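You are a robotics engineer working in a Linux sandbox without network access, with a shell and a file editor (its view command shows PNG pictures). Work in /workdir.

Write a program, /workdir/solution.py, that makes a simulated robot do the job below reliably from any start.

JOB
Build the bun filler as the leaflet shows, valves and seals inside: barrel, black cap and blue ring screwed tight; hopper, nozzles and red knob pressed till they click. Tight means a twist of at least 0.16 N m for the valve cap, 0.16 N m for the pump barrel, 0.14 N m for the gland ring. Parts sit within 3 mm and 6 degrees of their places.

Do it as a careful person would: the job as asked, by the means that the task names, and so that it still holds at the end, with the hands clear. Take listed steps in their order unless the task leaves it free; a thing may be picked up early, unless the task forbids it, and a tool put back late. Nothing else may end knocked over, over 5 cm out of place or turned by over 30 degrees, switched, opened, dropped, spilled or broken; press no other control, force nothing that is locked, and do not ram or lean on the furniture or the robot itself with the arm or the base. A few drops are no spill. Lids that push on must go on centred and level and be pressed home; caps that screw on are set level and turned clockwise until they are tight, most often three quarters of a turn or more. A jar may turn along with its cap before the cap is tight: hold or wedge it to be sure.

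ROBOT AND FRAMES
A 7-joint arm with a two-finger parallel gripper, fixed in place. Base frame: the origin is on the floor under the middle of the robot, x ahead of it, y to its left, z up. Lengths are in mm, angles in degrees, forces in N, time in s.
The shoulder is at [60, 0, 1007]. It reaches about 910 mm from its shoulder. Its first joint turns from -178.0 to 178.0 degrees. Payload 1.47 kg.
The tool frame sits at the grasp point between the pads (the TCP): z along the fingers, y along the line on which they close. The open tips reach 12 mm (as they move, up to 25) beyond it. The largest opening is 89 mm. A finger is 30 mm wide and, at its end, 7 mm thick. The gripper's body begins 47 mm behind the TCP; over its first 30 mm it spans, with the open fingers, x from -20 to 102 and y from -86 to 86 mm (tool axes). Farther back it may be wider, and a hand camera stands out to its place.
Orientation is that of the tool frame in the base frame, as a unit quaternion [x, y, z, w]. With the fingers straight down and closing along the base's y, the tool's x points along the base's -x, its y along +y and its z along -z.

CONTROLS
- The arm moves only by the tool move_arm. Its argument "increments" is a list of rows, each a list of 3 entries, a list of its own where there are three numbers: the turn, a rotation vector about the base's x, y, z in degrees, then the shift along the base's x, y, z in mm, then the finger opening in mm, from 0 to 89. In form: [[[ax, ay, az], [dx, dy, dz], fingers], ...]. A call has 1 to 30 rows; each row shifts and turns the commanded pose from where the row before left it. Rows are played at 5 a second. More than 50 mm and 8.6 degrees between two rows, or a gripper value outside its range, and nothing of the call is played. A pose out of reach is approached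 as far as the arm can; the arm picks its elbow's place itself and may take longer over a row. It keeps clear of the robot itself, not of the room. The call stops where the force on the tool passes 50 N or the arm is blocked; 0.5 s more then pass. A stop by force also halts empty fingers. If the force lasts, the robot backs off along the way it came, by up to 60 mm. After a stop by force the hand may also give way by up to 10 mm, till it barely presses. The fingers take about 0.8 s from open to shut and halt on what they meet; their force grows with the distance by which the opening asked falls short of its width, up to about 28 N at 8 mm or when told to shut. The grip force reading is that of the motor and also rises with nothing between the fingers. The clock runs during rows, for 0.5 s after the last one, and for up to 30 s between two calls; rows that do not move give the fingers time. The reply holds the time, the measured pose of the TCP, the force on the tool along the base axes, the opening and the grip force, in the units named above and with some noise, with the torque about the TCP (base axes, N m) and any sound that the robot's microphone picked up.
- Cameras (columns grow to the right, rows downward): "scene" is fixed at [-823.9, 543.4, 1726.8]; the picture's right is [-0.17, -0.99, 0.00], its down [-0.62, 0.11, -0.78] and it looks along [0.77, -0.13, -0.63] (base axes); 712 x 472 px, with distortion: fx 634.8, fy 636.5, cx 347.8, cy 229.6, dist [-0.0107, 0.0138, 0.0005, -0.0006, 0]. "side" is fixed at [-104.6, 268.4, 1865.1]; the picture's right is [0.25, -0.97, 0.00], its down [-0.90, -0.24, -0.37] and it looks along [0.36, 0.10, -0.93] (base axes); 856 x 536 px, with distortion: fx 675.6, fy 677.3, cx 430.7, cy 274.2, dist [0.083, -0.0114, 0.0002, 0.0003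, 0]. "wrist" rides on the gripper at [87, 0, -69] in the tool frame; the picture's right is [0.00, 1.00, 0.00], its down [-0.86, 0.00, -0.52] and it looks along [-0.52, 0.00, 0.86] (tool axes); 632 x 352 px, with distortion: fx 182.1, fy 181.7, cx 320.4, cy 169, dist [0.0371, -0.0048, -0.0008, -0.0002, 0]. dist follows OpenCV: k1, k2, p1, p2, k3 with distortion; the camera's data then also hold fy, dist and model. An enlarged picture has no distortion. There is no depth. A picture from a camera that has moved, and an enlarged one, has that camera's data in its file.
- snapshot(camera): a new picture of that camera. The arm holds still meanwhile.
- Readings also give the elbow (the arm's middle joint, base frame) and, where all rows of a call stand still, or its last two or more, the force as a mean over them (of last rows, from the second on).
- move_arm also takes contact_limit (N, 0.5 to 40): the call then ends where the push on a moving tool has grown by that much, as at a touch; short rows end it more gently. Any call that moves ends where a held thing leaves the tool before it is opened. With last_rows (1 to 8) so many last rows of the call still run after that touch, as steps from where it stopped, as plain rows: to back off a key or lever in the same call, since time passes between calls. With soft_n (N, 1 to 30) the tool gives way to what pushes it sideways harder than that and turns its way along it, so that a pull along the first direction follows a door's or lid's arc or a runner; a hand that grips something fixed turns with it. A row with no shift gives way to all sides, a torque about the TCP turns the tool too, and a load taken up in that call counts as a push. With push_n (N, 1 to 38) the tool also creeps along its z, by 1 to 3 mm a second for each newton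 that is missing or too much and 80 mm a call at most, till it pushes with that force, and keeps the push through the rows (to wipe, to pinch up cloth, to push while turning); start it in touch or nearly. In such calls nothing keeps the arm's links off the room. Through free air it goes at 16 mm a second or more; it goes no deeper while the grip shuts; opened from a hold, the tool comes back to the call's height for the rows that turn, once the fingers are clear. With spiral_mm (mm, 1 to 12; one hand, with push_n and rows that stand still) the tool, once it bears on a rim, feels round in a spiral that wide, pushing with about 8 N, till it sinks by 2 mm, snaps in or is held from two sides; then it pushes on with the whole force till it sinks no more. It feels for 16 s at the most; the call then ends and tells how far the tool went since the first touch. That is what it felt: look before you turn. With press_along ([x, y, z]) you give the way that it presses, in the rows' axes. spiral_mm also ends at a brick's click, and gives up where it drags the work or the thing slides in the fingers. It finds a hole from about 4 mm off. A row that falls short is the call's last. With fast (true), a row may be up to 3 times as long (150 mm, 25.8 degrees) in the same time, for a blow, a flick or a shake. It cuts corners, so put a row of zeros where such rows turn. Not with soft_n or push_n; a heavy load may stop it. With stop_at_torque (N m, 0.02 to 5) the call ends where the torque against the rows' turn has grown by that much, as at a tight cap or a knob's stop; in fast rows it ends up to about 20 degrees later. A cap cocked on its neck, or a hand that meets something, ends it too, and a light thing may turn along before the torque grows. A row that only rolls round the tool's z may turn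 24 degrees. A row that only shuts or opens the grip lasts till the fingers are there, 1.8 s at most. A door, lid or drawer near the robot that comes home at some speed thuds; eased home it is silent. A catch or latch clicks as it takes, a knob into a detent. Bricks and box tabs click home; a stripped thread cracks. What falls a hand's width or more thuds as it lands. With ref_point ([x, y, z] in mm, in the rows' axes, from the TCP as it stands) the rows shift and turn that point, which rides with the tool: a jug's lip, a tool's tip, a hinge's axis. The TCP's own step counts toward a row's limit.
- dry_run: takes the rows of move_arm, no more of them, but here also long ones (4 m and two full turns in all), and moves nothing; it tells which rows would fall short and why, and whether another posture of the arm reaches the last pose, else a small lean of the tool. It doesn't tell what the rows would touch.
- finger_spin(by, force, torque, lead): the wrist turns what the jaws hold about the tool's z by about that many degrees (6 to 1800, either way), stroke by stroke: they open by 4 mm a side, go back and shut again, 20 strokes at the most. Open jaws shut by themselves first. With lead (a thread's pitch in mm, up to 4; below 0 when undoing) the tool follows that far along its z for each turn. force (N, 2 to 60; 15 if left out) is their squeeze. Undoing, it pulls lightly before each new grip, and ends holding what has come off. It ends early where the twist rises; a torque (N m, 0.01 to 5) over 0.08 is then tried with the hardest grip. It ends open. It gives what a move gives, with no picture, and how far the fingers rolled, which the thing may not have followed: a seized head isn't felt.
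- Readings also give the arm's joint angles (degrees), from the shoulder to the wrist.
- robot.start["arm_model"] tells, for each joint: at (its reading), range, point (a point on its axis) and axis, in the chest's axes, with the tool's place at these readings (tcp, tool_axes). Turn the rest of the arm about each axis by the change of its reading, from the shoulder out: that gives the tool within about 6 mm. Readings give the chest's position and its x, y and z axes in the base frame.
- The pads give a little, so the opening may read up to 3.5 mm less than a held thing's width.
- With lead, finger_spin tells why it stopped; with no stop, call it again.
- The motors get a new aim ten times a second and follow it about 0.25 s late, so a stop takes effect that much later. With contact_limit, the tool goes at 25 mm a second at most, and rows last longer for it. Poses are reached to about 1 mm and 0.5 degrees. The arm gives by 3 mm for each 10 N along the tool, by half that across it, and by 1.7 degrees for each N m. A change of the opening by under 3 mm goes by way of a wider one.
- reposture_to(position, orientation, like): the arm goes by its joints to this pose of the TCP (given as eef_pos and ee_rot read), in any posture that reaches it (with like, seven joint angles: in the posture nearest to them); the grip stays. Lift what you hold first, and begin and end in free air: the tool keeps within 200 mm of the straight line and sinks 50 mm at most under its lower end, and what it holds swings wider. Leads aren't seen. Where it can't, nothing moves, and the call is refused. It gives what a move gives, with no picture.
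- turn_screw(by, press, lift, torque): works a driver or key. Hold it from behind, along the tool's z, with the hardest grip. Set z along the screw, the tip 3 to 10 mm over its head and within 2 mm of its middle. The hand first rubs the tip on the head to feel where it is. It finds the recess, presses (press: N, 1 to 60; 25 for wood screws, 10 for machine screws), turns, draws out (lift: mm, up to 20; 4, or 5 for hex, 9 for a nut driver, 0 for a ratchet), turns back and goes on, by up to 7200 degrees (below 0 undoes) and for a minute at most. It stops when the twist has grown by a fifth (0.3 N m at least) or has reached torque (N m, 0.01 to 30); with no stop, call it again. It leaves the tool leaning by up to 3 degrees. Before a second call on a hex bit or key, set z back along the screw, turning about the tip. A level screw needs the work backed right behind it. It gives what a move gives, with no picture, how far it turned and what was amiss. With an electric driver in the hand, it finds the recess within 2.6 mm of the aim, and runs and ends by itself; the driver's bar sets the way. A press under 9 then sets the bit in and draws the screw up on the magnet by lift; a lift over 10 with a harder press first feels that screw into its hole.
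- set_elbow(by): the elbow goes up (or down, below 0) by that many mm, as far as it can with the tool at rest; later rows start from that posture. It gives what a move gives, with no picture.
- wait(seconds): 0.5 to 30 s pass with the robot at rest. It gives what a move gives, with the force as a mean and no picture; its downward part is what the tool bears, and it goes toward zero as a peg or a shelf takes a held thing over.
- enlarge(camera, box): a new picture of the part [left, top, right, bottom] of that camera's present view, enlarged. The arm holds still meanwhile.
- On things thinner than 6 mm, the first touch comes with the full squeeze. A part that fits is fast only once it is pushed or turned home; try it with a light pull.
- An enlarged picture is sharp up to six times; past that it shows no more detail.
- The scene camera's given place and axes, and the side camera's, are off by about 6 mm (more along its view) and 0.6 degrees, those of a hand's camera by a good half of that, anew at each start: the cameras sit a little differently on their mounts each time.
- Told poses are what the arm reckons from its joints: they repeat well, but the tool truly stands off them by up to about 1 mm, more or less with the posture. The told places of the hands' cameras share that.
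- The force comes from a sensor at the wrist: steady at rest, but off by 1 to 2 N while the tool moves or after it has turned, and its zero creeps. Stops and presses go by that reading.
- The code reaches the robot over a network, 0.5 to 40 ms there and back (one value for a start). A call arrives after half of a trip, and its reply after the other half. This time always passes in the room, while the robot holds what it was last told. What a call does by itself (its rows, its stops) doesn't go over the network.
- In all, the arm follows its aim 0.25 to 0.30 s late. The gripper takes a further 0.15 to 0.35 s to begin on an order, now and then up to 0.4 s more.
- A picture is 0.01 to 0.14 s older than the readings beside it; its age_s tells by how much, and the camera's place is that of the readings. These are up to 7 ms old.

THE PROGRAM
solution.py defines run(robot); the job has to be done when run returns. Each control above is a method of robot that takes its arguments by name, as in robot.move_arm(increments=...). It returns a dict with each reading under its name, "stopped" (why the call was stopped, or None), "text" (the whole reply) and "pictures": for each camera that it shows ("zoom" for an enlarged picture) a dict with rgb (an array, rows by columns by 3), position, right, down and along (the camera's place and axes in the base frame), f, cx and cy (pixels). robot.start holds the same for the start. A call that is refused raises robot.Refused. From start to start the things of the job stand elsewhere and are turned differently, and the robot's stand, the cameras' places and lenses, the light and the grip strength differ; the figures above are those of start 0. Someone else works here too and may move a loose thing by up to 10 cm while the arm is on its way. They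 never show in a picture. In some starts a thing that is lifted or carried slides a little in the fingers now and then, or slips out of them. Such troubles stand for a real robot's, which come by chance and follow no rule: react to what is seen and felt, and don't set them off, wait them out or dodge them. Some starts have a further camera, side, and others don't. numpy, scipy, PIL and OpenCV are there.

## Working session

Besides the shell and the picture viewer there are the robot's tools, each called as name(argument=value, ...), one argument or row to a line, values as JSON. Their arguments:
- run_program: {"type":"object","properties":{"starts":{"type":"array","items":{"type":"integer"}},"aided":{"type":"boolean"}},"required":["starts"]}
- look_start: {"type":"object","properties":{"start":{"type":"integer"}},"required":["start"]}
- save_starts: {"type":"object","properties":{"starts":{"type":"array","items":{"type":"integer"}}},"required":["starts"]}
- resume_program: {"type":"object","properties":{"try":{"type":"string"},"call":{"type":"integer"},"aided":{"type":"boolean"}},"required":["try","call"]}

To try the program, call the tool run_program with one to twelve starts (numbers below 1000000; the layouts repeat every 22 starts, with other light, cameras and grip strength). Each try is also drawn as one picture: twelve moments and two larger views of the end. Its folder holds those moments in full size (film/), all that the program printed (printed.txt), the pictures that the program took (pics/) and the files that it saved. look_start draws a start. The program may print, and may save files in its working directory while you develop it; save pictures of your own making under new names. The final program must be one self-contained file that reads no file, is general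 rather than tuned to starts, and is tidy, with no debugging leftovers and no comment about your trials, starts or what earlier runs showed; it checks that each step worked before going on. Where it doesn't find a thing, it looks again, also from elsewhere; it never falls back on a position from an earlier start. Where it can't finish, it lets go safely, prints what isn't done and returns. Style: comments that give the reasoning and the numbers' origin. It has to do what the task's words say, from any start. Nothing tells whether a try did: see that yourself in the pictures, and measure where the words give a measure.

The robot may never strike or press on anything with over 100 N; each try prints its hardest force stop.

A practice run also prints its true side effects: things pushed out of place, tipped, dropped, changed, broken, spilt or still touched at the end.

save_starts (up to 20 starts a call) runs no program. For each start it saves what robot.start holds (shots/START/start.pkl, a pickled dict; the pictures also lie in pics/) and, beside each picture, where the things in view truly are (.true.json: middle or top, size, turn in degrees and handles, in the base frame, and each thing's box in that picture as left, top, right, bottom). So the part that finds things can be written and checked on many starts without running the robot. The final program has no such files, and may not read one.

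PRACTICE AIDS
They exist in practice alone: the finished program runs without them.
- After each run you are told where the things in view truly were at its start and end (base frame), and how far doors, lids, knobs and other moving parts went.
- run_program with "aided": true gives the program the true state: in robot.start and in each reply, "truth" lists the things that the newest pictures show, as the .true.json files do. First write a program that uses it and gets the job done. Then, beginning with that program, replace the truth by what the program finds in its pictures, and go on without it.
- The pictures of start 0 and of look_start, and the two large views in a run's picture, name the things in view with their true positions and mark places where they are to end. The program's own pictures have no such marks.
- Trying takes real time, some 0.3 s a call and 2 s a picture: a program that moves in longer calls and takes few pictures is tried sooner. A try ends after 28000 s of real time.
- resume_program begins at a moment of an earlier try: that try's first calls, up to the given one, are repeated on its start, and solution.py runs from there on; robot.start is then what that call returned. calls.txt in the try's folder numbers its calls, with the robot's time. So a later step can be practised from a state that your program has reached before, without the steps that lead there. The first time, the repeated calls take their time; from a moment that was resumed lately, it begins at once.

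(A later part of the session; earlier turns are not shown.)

View /tmp/m.jpg

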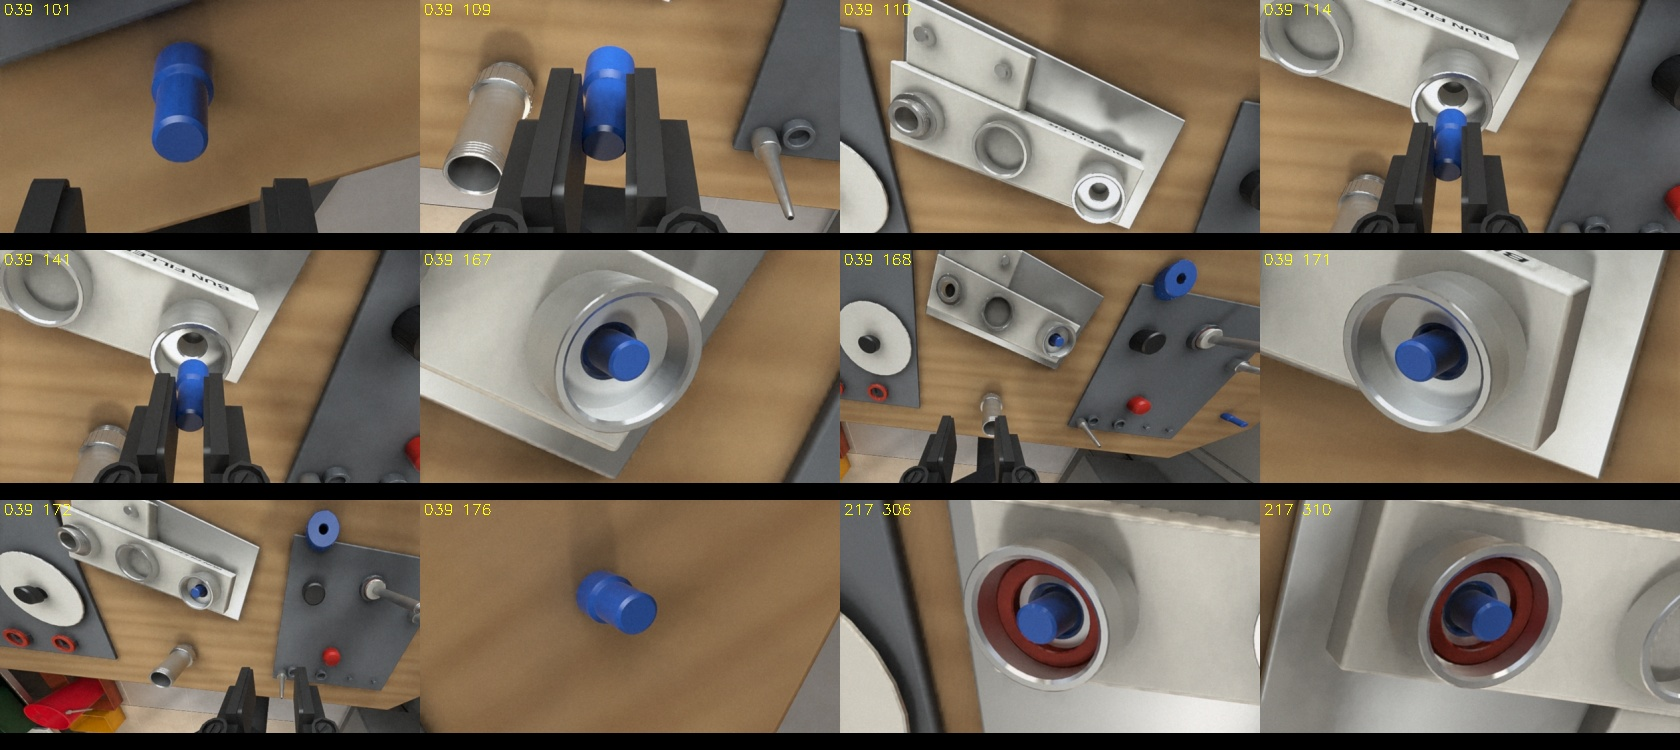

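run_program(
  starts=[199,201,203,204,205,207,208,211,213,216,500123,777004],
)

```text
start 199: the program ran to its end; ended at 895 s after 612 calls; force stops 0; side effects: filler barrel on the floor; picture: runs/041_start199/film.png
truly, at the start (base frame, mm): bun filler base middle [378.0, 426.0, 776.0], turned 121.0 degrees; poppet valve middle [563.0, 185.0, 766.0], turned 59.0 degrees; sealing ring middle [33.0, 555.0, 758.0], turned -48.0 degrees; poppet valve middle [721.0, 434.0, 758.0], turned -73.0 degrees; sealing ring middle [87.0, 495.0, 758.0], turned -48.0 degrees; pump piston middle [639.0, 283.0, 810.0], turned -43.0 degrees; hopper lid middle [165.0, 551.0, 764.0], turned -48.0 degrees; filling nozzle middle [703.0, 271.0, 785.0], turned 40.0 degrees; filling nozzle middle [517.0, 273.0, 785.0], turned -154.0 degrees; valve cap middle [458.0, 116.0, 755.0], turned 14.0 degrees; pump barrel middle [282.0, 302.0, 785.0], turned -52.0 degrees; gland ring middle [636.0, 39.0, 748.0], turned -89.0 degrees; plunger knob middle [572.0, 266.0, 760.0], turned 127.0 degrees; custard hopper middle [221.0, 835.0, 795.0], turned -72.0 degrees; grey fittings board middle [577.0, 231.0, 749.0], turned -43.0 degrees
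truly, at the end (base frame, mm): bun filler base middle [378.0, 426.0, 776.0], turned 121.0 degrees; poppet valve middle [319.0, 491.0, 796.0], turned 99.0 degrees; sealing ring middle [353.0, 434.0, 781.0], turned -110.0 degrees; poppet valve middle [397.0, 361.0, 796.0], turned -101.0 degrees; sealing ring middle [397.0, 360.0, 799.0], turned -118.0 degrees; pump piston middle [639.0, 283.0, 810.0], turned -43.0 degrees; hopper lid middle [165.0, 551.0, 764.0], turned -48.0 degrees; filling nozzle middle [703.0, 271.0, 785.0], turned 40.0 degrees; filling nozzle middle [517.0, 273.0, 785.0], turned -154.0 degrees; valve cap middle [318.0, 491.0, 807.0], turned 44.0 degrees; pump barrel middle [345.0, 50.0, 20.0], turned 63.0 degrees; gland ring middle [636.0, 39.0, 748.0], turned -89.0 degrees; plunger knob middle [572.0, 266.0, 760.0], turned 127.0 degrees; custard hopper middle [221.0, 835.0, 795.0], turned -72.0 degrees; grey fittings board middle [577.0, 231.0, 749.0], turned -43.0 degrees; bun filler leaflet middle [549.0, 641.0, 873.0], turned -43.0 degrees
At the barrel: the arm stopped on its way (stopped in row 8: the held thing left the tool; the commanded pose is now the measured one).
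The barrel isn't where it was; looking for it.
No barrel is to be seen.
Not done: barrel, piston, blue ring, red knob, hopper, lid, first nozzle, second nozzle.

start 201: the program ran to its end; ended at 1188 s after 810 calls; force stops 0; side effects: none; picture: runs/041_start201/film.png
truly, at the start (base frame, mm): bun filler base middle [433.0, 569.0, 776.0], turned -63.0 degrees; poppet valve middle [641.0, 101.0, 758.0], turned 127.0 degrees; sealing ring middle [107.0, 676.0, 758.0], turned -44.0 degrees; poppet valve middle [374.0, 433.0, 758.0], turned -16.0 degrees; sealing ring middle [164.0, 620.0, 758.0], turned -44.0 degrees; pump piston middle [666.0, 376.0, 810.0], turned -45.0 degrees; hopper lid middle [239.0, 680.0, 764.0], turned -44.0 degrees; filling nozzle middle [627.0, 416.0, 785.0], turned 154.0 degrees; filling nozzle middle [343.0, 407.0, 777.0], turned -7.0 degrees; valve cap middle [685.0, 453.0, 759.0], turned -101.0 degrees; pump barrel middle [569.0, 292.0, 793.0], turned 150.0 degrees; gland ring middle [500.0, 194.0, 748.0], turned 32.0 degrees; plunger knob middle [733.0, 198.0, 753.0], turned -72.0 degrees; custard hopper middle [246.0, 489.0, 795.0], turned 48.0 degrees
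truly, at the end (base frame, mm): bun filler base middle [432.0, 569.0, 776.0], turned -63.0 degrees; poppet valve middle [417.0, 635.0, 796.0], turned -175.0 degrees; sealing ring middle [457.0, 557.0, 781.0], turned -93.0 degrees; poppet valve middle [487.0, 500.0, 796.0], turned -21.0 degrees; sealing ring middle [416.0, 636.0, 799.0], turned -66.0 degrees; pump piston middle [457.0, 559.0, 846.0], turned -22.0 degrees; hopper lid middle [417.0, 634.0, 921.0], turned -59.0 degrees; filling nozzle middle [415.0, 520.0, 808.0], turned -165.0 degrees; filling nozzle middle [441.0, 471.0, 808.0], turned -10.0 degrees; valve cap middle [487.0, 500.0, 807.0], turned -106.0 degrees; pump barrel middle [457.0, 559.0, 829.0], turned 175.0 degrees; gland ring middle [457.0, 559.0, 872.0], turned 57.0 degrees; plunger knob middle [457.0, 558.0, 913.0], turned -34.0 degrees; custard hopper middle [417.0, 635.0, 857.0], turned 80.0 degrees; grey fittings board middle [603.0, 327.0, 749.0], turned -45.0 degrees
The bun filler is built.

start 203: the program ran to its end; ended at 1189 s after 824 calls; force stops 0; side effects: none; picture: runs/041_start203/film.png
truly, at the start (base frame, mm): bun filler base middle [411.0, 477.0, 776.0], turned 11.0 degrees; poppet valve middle [692.0, 116.0, 758.0], turned 94.0 degrees; sealing ring middle [112.0, 604.0, 758.0], turned -43.0 degrees; poppet valve middle [340.0, 283.0, 758.0], turned -29.0 degrees; sealing ring middle [170.0, 549.0, 758.0], turned -43.0 degrees; pump piston middle [678.0, 332.0, 810.0], turned -46.0 degrees; hopper lid middle [56.0, 707.0, 763.0], turned -33.0 degrees; filling nozzle middle [612.0, 166.0, 785.0], turned -115.0 degrees; filling nozzle middle [703.0, 218.0, 785.0], turned -94.0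 degrees; valve cap middle [762.0, 252.0, 763.0], turned -101.0 degrees; pump barrel middle [397.0, 237.0, 785.0], turned 92.0 degrees; gland ring middle [651.0, 391.0, 756.0], turned -63.0 degrees; plunger knob middle [516.0, 128.0, 753.0], turned -38.0 degrees; custard hopper middle [181.0, 806.0, 803.0], turned 123.0 degrees; grey fittings board middle [614.0, 283.0, 749.0], turned -46.0 degrees
truly, at the end (base frame, mm): bun filler base middle [410.0, 477.0, 776.0], turned 11.0 degrees; poppet valve middle [491.0, 511.0, 796.0], turned 133.0 degrees; sealing ring middle [342.0, 482.0, 799.0], turned -106.0 degrees; poppet valve middle [342.0, 481.0, 796.0], turned 35.0 degrees; sealing ring middle [426.0, 498.0, 781.0], turned -107.0 degrees; pump piston middle [426.0, 498.0, 846.0], turned -21.0 degrees; hopper lid middle [341.0, 481.0, 921.0], turned -101.0 degrees; filling nozzle middle [451.0, 449.0, 807.0], turned -149.0 degrees; filling nozzle middle [505.0, 459.0, 807.0], turned -96.0 degrees; valve cap middle [491.0, 511.0, 807.0], turned -69.0 degrees; pump barrel middle [427.0, 498.0, 829.0], turned 110.0 degrees; gland ring middle [427.0, 498.0, 872.0], turned -43.0 degrees; plunger knob middle [426.0, 498.0, 913.0], turned 0.0 degrees; custard hopper middle [342.0, 481.0, 857.0], turned 99.0 degrees; grey parts board middle [198.0, 660.0, 749.0], turned -43.0 degrees; grey fittings board middle [614.0, 283.0, 749.0], turned -46.0 degrees
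The bun filler is built.

start 204: the program ran to its end; ended at 1501 s after 989 calls; force stops 0; side effects: none; picture: runs/041_start204/film.png
truly, at the start (base frame, mm): bun filler base middle [490.0, 376.0, 776.0], turned 53.0 degrees; poppet valve middle [756.0, 307.0, 758.0], turned -129.0 degrees; sealing ring middle [155.0, 568.0, 758.0], turned -40.0 degrees; poppet valve middle [363.0, 276.0, 758.0], turned 60.0 degrees; sealing ring middle [216.0, 517.0, 758.0], turned -40.0 degrees; pump piston middle [704.0, 240.0, 810.0], turned -42.0 degrees; hopper lid middle [307.0, 671.0, 764.0], turned 159.0 degrees; filling nozzle middle [711.0, 366.0, 777.0], turned -100.0 degrees; filling nozzle middle [533.0, 186.0, 785.0], turned 5.0 degrees; valve cap middle [476.0, 119.0, 756.0], turned -38.0 degrees; pump barrel middle [661.0, 119.0, 793.0], turned -173.0 degrees; gland ring middle [861.0, 138.0, 748.0], turned 141.0 degrees; plunger knob middle [742.0, 153.0, 760.0], turned 99.0 degrees; custard hopper middle [129.0, 773.0, 780.0], turned -120.0 degrees; grey parts board middle [239.0, 629.0, 749.0], turned -40.0 degrees
truly, at the end (base frame, mm): bun filler base middle [490.0, 376.0, 776.0], turned 53.0 degrees; poppet valve middle [528.0, 454.0, 796.0], turned -106.0 degrees; sealing ring middle [436.0, 334.0, 799.0], turned -63.0 degrees; poppet valve middle [436.0, 333.0, 796.0], turned 57.0 degrees; sealing ring middle [488.0, 402.0, 781.0], turned -51.0 degrees; pump piston middle [489.0, 402.0, 846.0], turned -19.0 degrees; hopper lid middle [436.0, 333.0, 921.0], turned 131.0 degrees; filling nozzle middle [574.0, 425.0, 807.0], turned 143.0 degrees; filling nozzle middle [541.0, 380.0, 808.0], turned -17.0 degrees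; valve cap middle [529.0, 454.0, 807.0], turned 41.0 degrees; pump barrel middle [489.0, 402.0, 829.0], turned -141.0 degrees; gland ring middle [489.0, 402.0, 872.0], turned 140.0 degrees; plunger knob middle [489.0, 402.0, 913.0], turned 129.0 degrees; custard hopper middle [437.0, 333.0, 857.0], turned 89.0 degrees; grey fittings board middle [643.0, 188.0, 749.0], turned -42.0 degrees
At the second nozzle: the nozzle has been moved.
The bun filler is built.

start 205: the program ran to its end; ended at 1198 s after 839 calls; force stops 0; side effects: none; picture: runs/041_start205/film.png
truly, at the start (base frame, mm): bun filler base middle [517.0, 254.0, 776.0], turned 111.0 degrees; poppet valve middle [334.0, 165.0, 758.0], turned -16.0 degrees; sealing ring middle [349.0, 574.0, 758.0], turned -81.0 degrees; poppet valve middle [344.0, 271.0, 758.0], turned -36.0 degrees; sealing ring middle [361.0, 495.0, 758.0], turned -81.0 degrees; pump piston middle [525.0, -40.0, 810.0], turned -86.0 degrees; hopper lid middle [503.0, 534.0, 764.0], turned 10.0 degrees; filling nozzle middle [372.0, -2.0, 785.0], turned 118.0 degrees; filling nozzle middle [545.0, -146.0, 785.0], turned -155.0 degrees; valve cap middle [473.0, -66.0, 763.0], turned -145.0 degrees; pump barrel middle [347.0, 80.0, 793.0], turned -119.0 degrees; gland ring middle [634.0, -20.0, 748.0], turned -133.0 degrees; plunger knob middle [707.0, 9.0, 753.0], turned 142.0 degrees; custard hopper middle [587.0, 710.0, 795.0], turned 9.0 degrees
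truly, at the end (base frame, mm): bun filler base middle [516.0, 254.0, 776.0], turned 111.0 degrees; poppet valve middle [525.0, 187.0, 796.0], turned -44.0 degrees; sealing ring middle [524.0, 187.0, 799.0], turned -144.0 degrees; poppet valve middle [470.0, 329.0, 796.0], turned -41.0 degrees; sealing ring middle [493.0, 267.0, 781.0], turned -115.0 degrees; pump piston middle [493.0, 267.0, 846.0], turned -49.0 degrees; hopper lid middle [523.0, 187.0, 921.0], turned -12.0 degrees; filling nozzle middle [518.0, 351.0, 808.0], turned 169.0 degrees; filling nozzle middle [539.0, 300.0, 808.0], turned -107.0 degrees; valve cap middle [469.0, 328.0, 807.0], turned -105.0 degrees; pump barrel middle [493.0, 267.0, 829.0], turned -103.0 degrees; gland ring middle [493.0, 267.0, 872.0], turned -101.0 degrees; plunger knob middle [493.0, 267.0, 913.0], turned -117.0 degrees; custard hopper middle [525.0, 187.0, 857.0], turned -106.0 degrees; bun filler leaflet middle [738.0, 292.0, 873.0], turned -92.0 degrees; grey fittings board middle [444.0, -36.0, 749.0], turned -86.0 degrees
At the blue ring: the blue ring has been moved.
The blue ring isn't where it was; looking for it.
The bun filler is built.

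start 207: the program ran to its end; ended at 1314 s after 933 calls; force stops 0; side effects: none; picture: runs/041_start207/film.png
truly, at the start (base frame, mm): bun filler base middle [404.0, 397.0, 776.0], turned -45.0 degrees; poppet valve middle [613.0, -26.0, 758.0], turned -147.0 degrees; sealing ring middle [70.0, 542.0, 758.0], turned -39.0 degrees; poppet valve middle [455.0, 477.0, 758.0], turned -179.0 degrees; sealing ring middle [132.0, 491.0, 758.0], turned -39.0 degrees; pump piston middle [666.0, 235.0, 810.0], turned -45.0 degrees; hopper lid middle [194.0, 405.0, 761.0], turned 139.0 degrees; filling nozzle middle [679.0, 185.0, 785.0], turned -124.0 degrees; filling nozzle middle [506.0, 41.0, 777.0], turned 100.0 degrees; valve cap middle [559.0, 381.0, 755.0], turned -11.0 degrees; pump barrel middle [556.0, 254.0, 793.0], turned 26.0 degrees; gland ring middle [449.0, 129.0, 753.0], turned 65.0 degrees; plunger knob middle [747.0, 13.0, 753.0], turned -157.0 degrees; custard hopper middle [158.0, 640.0, 803.0], turned 137.0 degrees; grey fittings board middle [602.0, 185.0, 749.0], turned -45.0 degrees
truly, at the end (base frame, mm): bun filler base middle [404.0, 397.0, 776.0], turned -45.0 degrees; poppet valve middle [477.0, 349.0, 796.0], turned -106.0 degrees; sealing ring middle [369.0, 455.0, 799.0], turned -91.0 degrees; poppet valve middle [370.0, 456.0, 796.0], turned -176.0 degrees; sealing ring middle [429.0, 394.0, 781.0], turned -106.0 degrees; pump piston middle [430.0, 395.0, 846.0], turned -14.0 degrees; hopper lid middle [369.0, 455.0, 921.0], turned 128.0 degrees; filling nozzle middle [442.0, 308.0, 808.0], turned -72.0 degrees; filling nozzle middle [402.0, 346.0, 808.0], turned 2.0 degrees; valve cap middle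 [477.0, 348.0, 807.0], turned 26.0 degrees; pump barrel middle [430.0, 395.0, 829.0], turned 46.0 degrees; gland ring middle [430.0, 395.0, 872.0], turned 93.0 degrees; plunger knob middle [430.0, 395.0, 913.0], turned -99.0 degrees; custard hopper middle [370.0, 456.0, 857.0], turned 121.0 degrees; grey fittings board middle [602.0, 185.0, 749.0], turned -45.0 degrees; bun filler leaflet middle [618.0, 535.0, 873.0], turned -44.0 degrees
At the outlet valve: the arm stopped on its way (stopped in row 13: the held thing left the tool; the commanded pose is now the measured one).
The valve isn't where it was; looking for it.
At the blue ring: the blue ring has been moved.
The bun filler is built.

start 208: the program ran to its end; ended at 1191 s after 805 calls; force stops 0; side effects: none; picture: runs/041_start208/film.png
truly, at the start (base frame, mm): bun filler base middle [349.0, 464.0, 776.0], turned 144.0 degrees; poppet valve middle [622.0, 97.0, 747.0], turned 52.0 degrees; sealing ring middle [40.0, 575.0, 758.0], turned -44.0 degrees; poppet valve middle [500.0, 487.0, 758.0], turned -96.0 degrees; sealing ring middle [97.0, 519.0, 758.0], turned -44.0 degrees; pump piston middle [595.0, 305.0, 810.0], turned -45.0 degrees; hopper lid middle [171.0, 580.0, 764.0], turned -44.0 degrees; filling nozzle middle [470.0, 363.0, 785.0], turned -108.0 degrees; filling nozzle middle [377.0, 251.0, 785.0], turned 20.0 degrees; valve cap middle [294.0, 339.0, 755.0], turned 12.0 degrees; pump barrel middle [212.0, 364.0, 785.0], turned -115.0 degrees; gland ring middle [512.0, 45.0, 748.0], turned -5.0 degrees; plunger knob middle [700.0, 194.0, 753.0], turned -59.0 degrees; custard hopper middle [92.0, 729.0, 803.0], turned -160.0 degrees; grey parts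 board middle [127.0, 630.0, 749.0], turned -44.0 degrees
truly, at the end (base frame, mm): bun filler base middle [348.0, 464.0, 776.0], turned 144.0 degrees; poppet valve middle [268.0, 501.0, 796.0], turned -83.0 degrees; sealing ring middle [322.0, 463.0, 781.0], turned -97.0 degrees; poppet valve middle [392.0, 412.0, 796.0], turned -94.0 degrees; sealing ring middle [392.0, 412.0, 799.0], turned -115.0 degrees; pump piston middle [322.0, 463.0, 846.0], turned -15.0 degrees; hopper lid middle [391.0, 411.0, 921.0], turned -72.0 degrees; filling nozzle middle [297.0, 548.0, 808.0], turned -24.0 degrees; filling nozzle middle [343.0, 515.0, 807.0], turned 52.0 degrees; valve cap middle [269.0, 501.0, 807.0], turned 48.0 degrees; pump barrel middle [322.0, 462.0, 829.0], turned -123.0 degrees; gland ring middle [322.0, 462.0, 872.0], turned 14.0 degrees; plunger knob middle [322.0, 463.0, 913.0], turned 24.0 degrees; custard hopper middle [392.0, 412.0, 857.0], turned -176.0 degrees; grey parts board middle [127.0, 630.0, 749.0], turned -44.0 degrees
The bun filler is built.

start 211: the program ran to its end; ended at 1376 s after 953 calls; force stops 0; side effects: none; picture: runs/041_start211/film.png
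truly, at the start (base frame, mm): bun filler base middle [408.0, 446.0, 776.0], turned 53.0 degrees; poppet valve middle [653.0, 100.0, 758.0], turned 119.0 degrees; sealing ring middle [99.0, 619.0, 758.0], turned -32.0 degrees; poppet valve middle [578.0, 463.0, 766.0], turned -121.0 degrees; sealing ring middle [167.0, 576.0, 758.0], turned -32.0 degrees; pump piston middle [631.0, 341.0, 810.0], turned -45.0 degrees; hopper lid middle [272.0, 682.0, 764.0], turned -36.0 degrees; filling nozzle middle [379.0, 210.0, 746.0], turned -42.0 degrees; filling nozzle middle [673.0, 302.0, 785.0], turned -67.0 degrees; valve cap middle [541.0, 93.0, 755.0], turned -36.0 degrees; pump barrel middle [653.0, 220.0, 793.0], turned -166.0 degrees; gland ring middle [576.0, 295.0, 756.0], turned -48.0 degrees; plunger knob middle [580.0, 154.0, 760.0], turned -110.0 degrees; custard hopper middle [110.0, 766.0, 803.0], turned -69.0 degrees; grey parts board middle [173.0, 690.0, 749.0], turned -32.0 degrees
truly, at the end (base frame, mm): bun filler base middle [408.0, 446.0, 776.0], turned 53.0 degrees; poppet valve middle [355.0, 404.0, 796.0], turned 158.0 degrees; sealing ring middle [407.0, 473.0, 781.0], turned -108.0 degrees; poppet valve middle [446.0, 526.0, 796.0], turned -110.0 degrees; sealing ring middle [356.0, 403.0, 799.0], turned -27.0 degrees; pump piston middle [407.0, 473.0, 846.0], turned -22.0 degrees; hopper lid middle [354.0, 403.0, 921.0], turned -56.0 degrees; filling nozzle middle [491.0, 495.0, 808.0], turned -142.0 degrees; filling nozzle middle [458.0, 451.0, 807.0], turned -106.0 degrees; valve cap middle [446.0, 525.0, 807.0], turned -23.0 degrees; pump barrel middle [407.0, 473.0, 829.0], turned -133.0 degrees; gland ring middle [407.0, 473.0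, 872.0], turned -23.0 degrees; plunger knob middle [407.0, 473.0, 913.0], turned -73.0 degrees; custard hopper middle [355.0, 404.0, 857.0], turned -101.0 degrees; grey fittings board middle [567.0, 291.0, 749.0], turned -45.0 degrees
The hopper seal stopped 3 mm short.
The hopper seal stopped 3 mm short.
The hopper seal stopped 3 mm short.
At the hopper seal: the hopper seal doesn't go in.
The bun filler is built.

start 213: the program ran to its end; ended at 1300 s after 871 calls; force stops 0; side effects: none; picture: runs/041_start213/film.png
truly, at the start (base frame, mm): bun filler base middle [371.0, 434.0, 776.0], turned -54.0 degrees; poppet valve middle [232.0, 388.0, 758.0], turned 117.0 degrees; sealing ring middle [47.0, 583.0, 758.0], turned -52.0 degrees; poppet valve middle [459.0, 233.0, 766.0], turned -22.0 degrees; sealing ring middle [96.0, 519.0, 758.0], turned -52.0 degrees; pump piston middle [631.0, 270.0, 810.0], turned -45.0 degrees; hopper lid middle [193.0, 601.0, 764.0], turned -99.0 degrees; filling nozzle middle [589.0, 111.0, 785.0], turned 130.0 degrees; filling nozzle middle [672.0, 60.0, 747.0], turned -153.0 degrees; valve cap middle [488.0, 511.0, 755.0], turned 9.0 degrees; pump barrel middle [393.0, 176.0, 785.0], turned -118.0 degrees; gland ring middle [579.0, 207.0, 756.0], turned 8.0 degrees; plunger knob middle [593.0, 422.0, 753.0], turned -51.0 degrees; custard hopper middle [-12.0, 665.0, 803.0], turned 121.0 degrees; grey parts board middle [141.0, 624.0, 749.0], turned -52.0 degrees
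truly, at the end (base frame, mm): bun filler base middle [370.0, 433.0, 776.0], turned -54.0 degrees; poppet valve middle [345.0, 496.0, 796.0], turned 117.0 degrees; sealing ring middle [395.0, 427.0, 781.0], turned -111.0 degrees; poppet valve middle [435.0, 373.0, 796.0], turned -8.0 degrees; sealing ring middle [344.0, 496.0, 799.0], turned -88.0 degrees; pump piston middle [396.0, 427.0, 846.0], turned -19.0 degrees; hopper lid middle [345.0, 495.0, 921.0], turned -116.0 degrees; filling nozzle middle [394.0, 339.0, 808.0], turned 175.0 degrees; filling nozzle middle [360.0, 383.0, 808.0], turned 157.0 degrees; valve cap middle [434.0, 373.0, 807.0], turned -23.0 degrees; pump barrel middle [396.0, 427.0, 829.0], turned -91.0 degrees; gland ring middle [396.0, 427.0, 872.0], turned 37.0 degrees; plunger knob middle [396.0, 427.0, 913.0], turned 103.0 degrees; custard hopper middle [345.0, 496.0, 857.0], turned 21.0 degrees; bun filler leaflet middle [589.0, 633.0, 873.0], turned -46.0 degrees; grey parts board middle [141.0, 624.0, 749.0], turned -52.0 degrees
At the hopper: the arm stopped on its way (stopped in row 7: the held thing left the tool; the commanded pose is now the measured one).
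The hopper isn't where it was; looking for it.
At the first nozzle: the nozzle slipped out.
The bun filler is built.

start 216: the program ran to its end; ended at 1181 s after 834 calls; force stops 0; side effects: none; picture: runs/041_start216/film.png
truly, at the start (base frame, mm): bun filler base middle [456.0, 428.0, 776.0], turned -47.0 degrees; poppet valve middle [663.0, 72.0, 766.0], turned -64.0 degrees; sealing ring middle [141.0, 561.0, 758.0], turned -50.0 degrees; poppet valve middle [271.0, 398.0, 758.0], turned 29.0 degrees; sealing ring middle [193.0, 500.0, 758.0], turned -50.0 degrees; pump piston middle [693.0, 255.0, 810.0], turned -43.0 degrees; hopper lid middle [99.0, 656.0, 764.0], turned -138.0 degrees; filling nozzle middle [296.0, 427.0, 777.0], turned -128.0 degrees; filling nozzle middle [541.0, 60.0, 777.0], turned -142.0 degrees; valve cap middle [356.0, 367.0, 755.0], turned -54.0 degrees; pump barrel middle [544.0, 520.0, 785.0], turned 175.0 degrees; gland ring middle [384.0, 298.0, 748.0], turned 145.0 degrees; plunger knob middle [652.0, 378.0, 757.0], turned 78.0 degrees; custard hopper middle [293.0, 777.0, 795.0], turned -102.0 degrees; grey fittings board middle [631.0, 203.0, 749.0], turned -43.0 degrees
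truly, at the end (base frame, mm): bun filler base middle [455.0, 428.0, 776.0], turned -47.0 degrees; poppet valve middle [526.0, 377.0, 796.0], turned -32.0 degrees; sealing ring middle [422.0, 487.0, 799.0], turned -101.0 degrees; poppet valve middle [423.0, 488.0, 796.0], turned 19.0 degrees; sealing ring middle [480.0, 424.0, 781.0], turned -108.0 degrees; pump piston middle [481.0, 425.0, 846.0], turned -18.0 degrees; hopper lid middle [422.0, 487.0, 921.0], turned -172.0 degrees; filling nozzle middle [452.0, 377.0, 808.0], turned 33.0 degrees; filling nozzle middle [489.0, 336.0, 808.0], turned -90.0 degrees; valve cap middle [526.0, 376.0, 807.0], turned -76.0 degrees; pump barrel middle [481.0, 425.0, 829.0], turned 174.0 degrees; gland ring middle [481.0, 425.0, 872.0], turned 150.0 degrees; plunger knob middle [481.0, 424.0, 913.0], turned 70.0 degrees; custard hopper middle [423.0, 488.0, 857.0], turned -138.0 degrees; grey parts board middle [233.0, 607.0, 749.0], turned -50.0 degrees; grey fittings board middle [631.0, 203.0, 749.0], turned -43.0 degrees
At the red knob: the red knob has been moved.
The red knob isn't where it was; looking for it.
The bun filler is built.

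start 500123: the program ran to its end; ended at 1261 s after 890 calls; force stops 0; side effects: none; picture: runs/041_start500123/film.png
truly, at the start (base frame, mm): bun filler base middle [469.0, 395.0, 776.0], turned -48.0 degrees; poppet valve middle [629.0, 368.0, 758.0], turned 131.0 degrees; sealing ring middle [168.0, 511.0, 758.0], turned -45.0 degrees; poppet valve middle [516.0, 177.0, 766.0], turned 101.0 degrees; sealing ring middle [224.0, 455.0, 758.0], turned -45.0 degrees; pump piston middle [724.0, 206.0, 810.0], turned -43.0 degrees; hopper lid middle [299.0, 514.0, 764.0], turned -45.0 degrees; filling nozzle middle [553.0, 1.0, 777.0], turned 35.0 degrees; filling nozzle middle [630.0, 177.0, 785.0], turned -111.0 degrees; valve cap middle [710.0, -71.0, 755.0], turned 21.0 degrees; pump barrel middle [769.0, 149.0, 793.0], turned 153.0 degrees; gland ring middle [758.0, 64.0, 755.0], turned -160.0 degrees; plunger knob middle [383.0, 242.0, 753.0], turned -81.0 degrees; custard hopper middle [207.0, 691.0, 803.0], turned 164.0 degrees
truly, at the end (base frame, mm): bun filler base middle [469.0, 395.0, 776.0], turned -48.0 degrees; poppet valve middle [437.0, 455.0, 796.0], turned 172.0 degrees; sealing ring middle [496.0, 391.0, 781.0], turned -123.0 degrees; poppet valve middle [540.0, 343.0, 796.0], turned 115.0 degrees; sealing ring middle [438.0, 455.0, 799.0], turned -116.0 degrees; pump piston middle [495.0, 391.0, 846.0], turned -19.0 degrees; hopper lid middle [437.0, 454.0, 921.0], turned -60.0 degrees; filling nozzle middle [503.0, 303.0, 808.0], turned 100.0 degrees; filling nozzle middle [464.0, 345.0, 808.0], turned 143.0 degrees; valve cap middle [539.0, 342.0, 807.0], turned 63.0 degrees; pump barrel middle [495.0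, 391.0, 829.0], turned 94.0 degrees; gland ring middle [495.0, 391.0, 872.0], turned -128.0 degrees; plunger knob middle [495.0, 391.0, 913.0], turned -75.0 degrees; custard hopper middle [437.0, 455.0, 857.0], turned -74.0 degrees; bun filler leaflet middle [632.0, 591.0, 873.0], turned -54.0 degrees; grey parts board middle [256.0, 564.0, 749.0], turned -45.0 degrees
At the hopper: the arm stopped on its way (stopped in row 7: the held thing left the tool; the commanded pose is now the measured one).
The hopper isn't where it was; looking for it.
The bun filler is built.

start 777004: the program ran to its end; ended at 1220 s after 822 calls; force stops 0; side effects: none; picture: runs/041_start777004/film.png
truly, at the start (base frame, mm): bun filler base middle [394.0, 309.0, 776.0], turned -139.0 degrees; poppet valve middle [355.0, -194.0, 758.0], turned -175.0 degrees; sealing ring middle [305.0, 636.0, 758.0], turned -87.0 degrees; poppet valve middle [526.0, 14.0, 766.0], turned 132.0 degrees; sealing ring middle [308.0, 556.0, 758.0], turned -87.0 degrees; pump piston middle [487.0, -5.0, 810.0], turned -90.0 degrees; hopper lid middle [472.0, 562.0, 764.0], turned -62.0 degrees; filling nozzle middle [564.0, 170.0, 777.0], turned 73.0 degrees; filling nozzle middle [447.0, 30.0, 785.0], turned -115.0 degrees; valve cap middle [416.0, -89.0, 763.0], turned 5.0 degrees; pump barrel middle [248.0, 101.0, 785.0], turned 93.0 degrees; gland ring middle [452.0, 139.0, 754.0], turned 15.0 degrees; plunger knob middle [648.0, 6.0, 753.0], turned 25.0 degrees; custard hopper middle [459.0, 726.0, 803.0], turned -113.0 degrees; grey fittings board middle [407.0, 5.0, 749.0], turned -90.0 degrees
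truly, at the end (base frame, mm): bun filler base middle [394.0, 308.0, 776.0], turned -139.0 degrees; poppet valve middle [454.0, 338.0, 796.0], turned -108.0 degrees; sealing ring middle [454.0, 338.0, 799.0], turned -121.0 degrees; poppet valve middle [340.0, 239.0, 796.0], turned 151.0 degrees; sealing ring middle [390.0, 282.0, 781.0], turned -128.0 degrees; pump piston middle [390.0, 283.0, 846.0], turned -48.0 degrees; hopper lid middle [454.0, 339.0, 921.0], turned -75.0 degrees; filling nozzle middle [343.0, 315.0, 807.0], turned 153.0 degrees; filling nozzle middle [302.0, 277.0, 808.0], turned -71.0 degrees; valve cap middle [340.0, 239.0, 807.0], turned 64.0 degrees; pump barrel middle [390.0, 283.0, 829.0], turned 106.0 degrees; gland ring middle [390.0, 283.0, 872.0], turned -32.0 degrees; plunger knob middle [390.0, 282.0, 913.0], turned 65.0 degrees; custard hopper middle [455.0, 339.0, 857.0], turned 178.0 degrees; grey parts board middle [406.0, 615.0, 749.0], turned -87.0 degrees
The bun filler is built.
```

View /workdir/runs/041_start199/film.png

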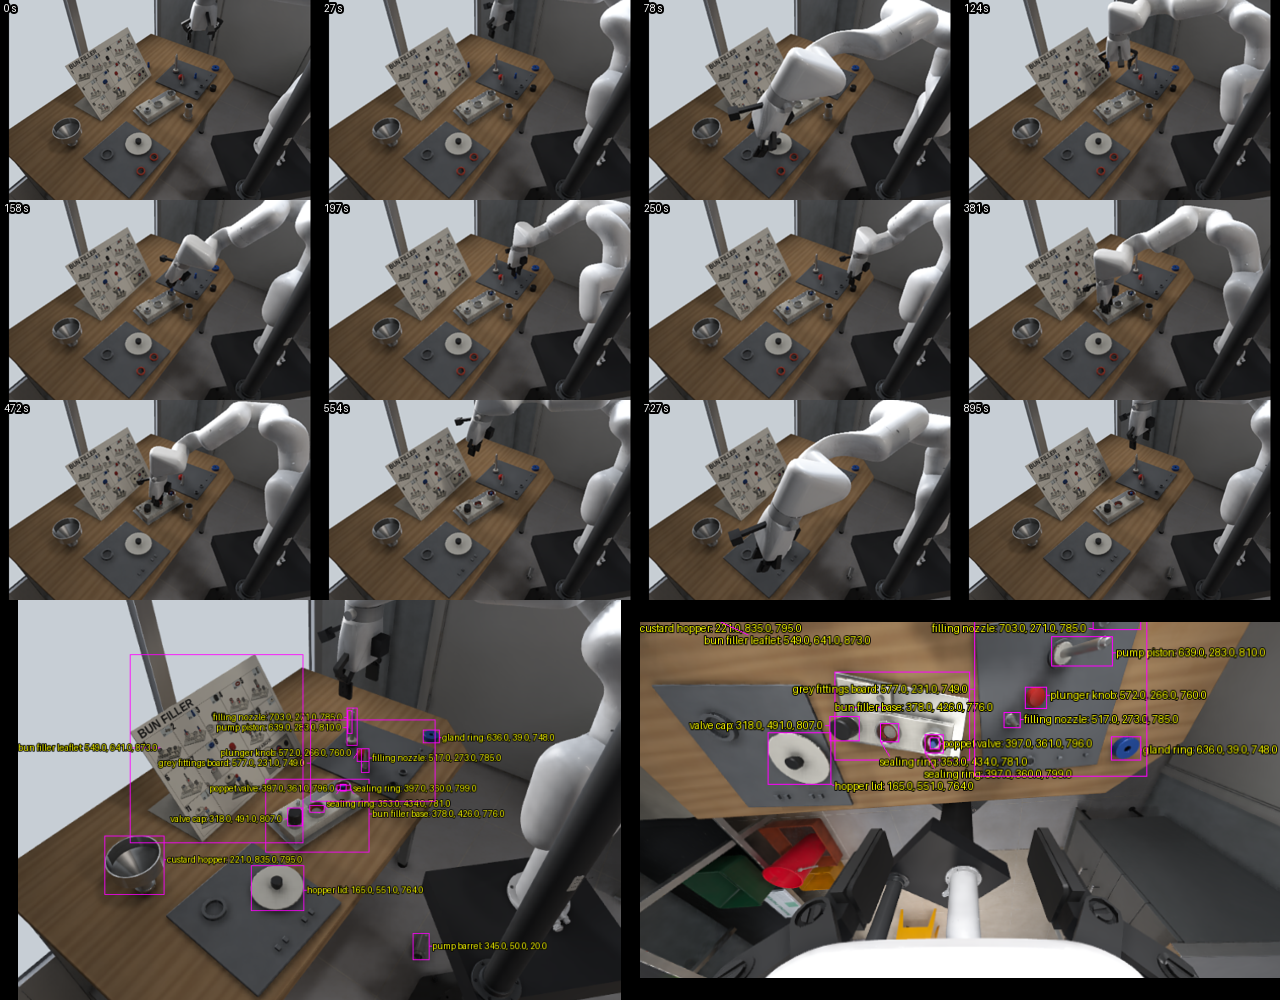

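```bash
cd /workdir; cmp solution.py final_B.py && cmp solution.py runs/041_start201/solution.py && echo "file = the one tried"; grep -cE "open\(|pickle|truth|imread|imwrite|np\.load" solution.py; for p in "left the tool|slipped out" "mm short" "didn't close" "met something|caught on"; do echo "-- $p"; grep -cE "$p" runs/039_*/printed.txt runs/041_*/printed.txt | grep -v ":0" | sed 's/runs.0.._start//; s/.printed.txt//' | tr '\n' ' '; echo; done; grep -l "is built" runs/039_*/printed.txt runs/041_*/printed.txt | wc -l
```

```text
file = the one tried
0
-- left the tool|slipped out
202:1 210:2 214:1 218:2 219:2 199:1 207:1 213:2 500123:1 
-- mm short
206:3 212:5 211:3 
-- didn't close
202:1 
-- met something|caught on

23
```

```bash
cd /workdir && cmp solution.py final_B.py && echo identical && wc -l solution.py && python3 -m py_compile solution.py && echo compiles && grep -nE "open\(|np\.load|pickle|imread|imwrite|truth" solution.py | head
```

```text
identical
2177 solution.py
compiles
```

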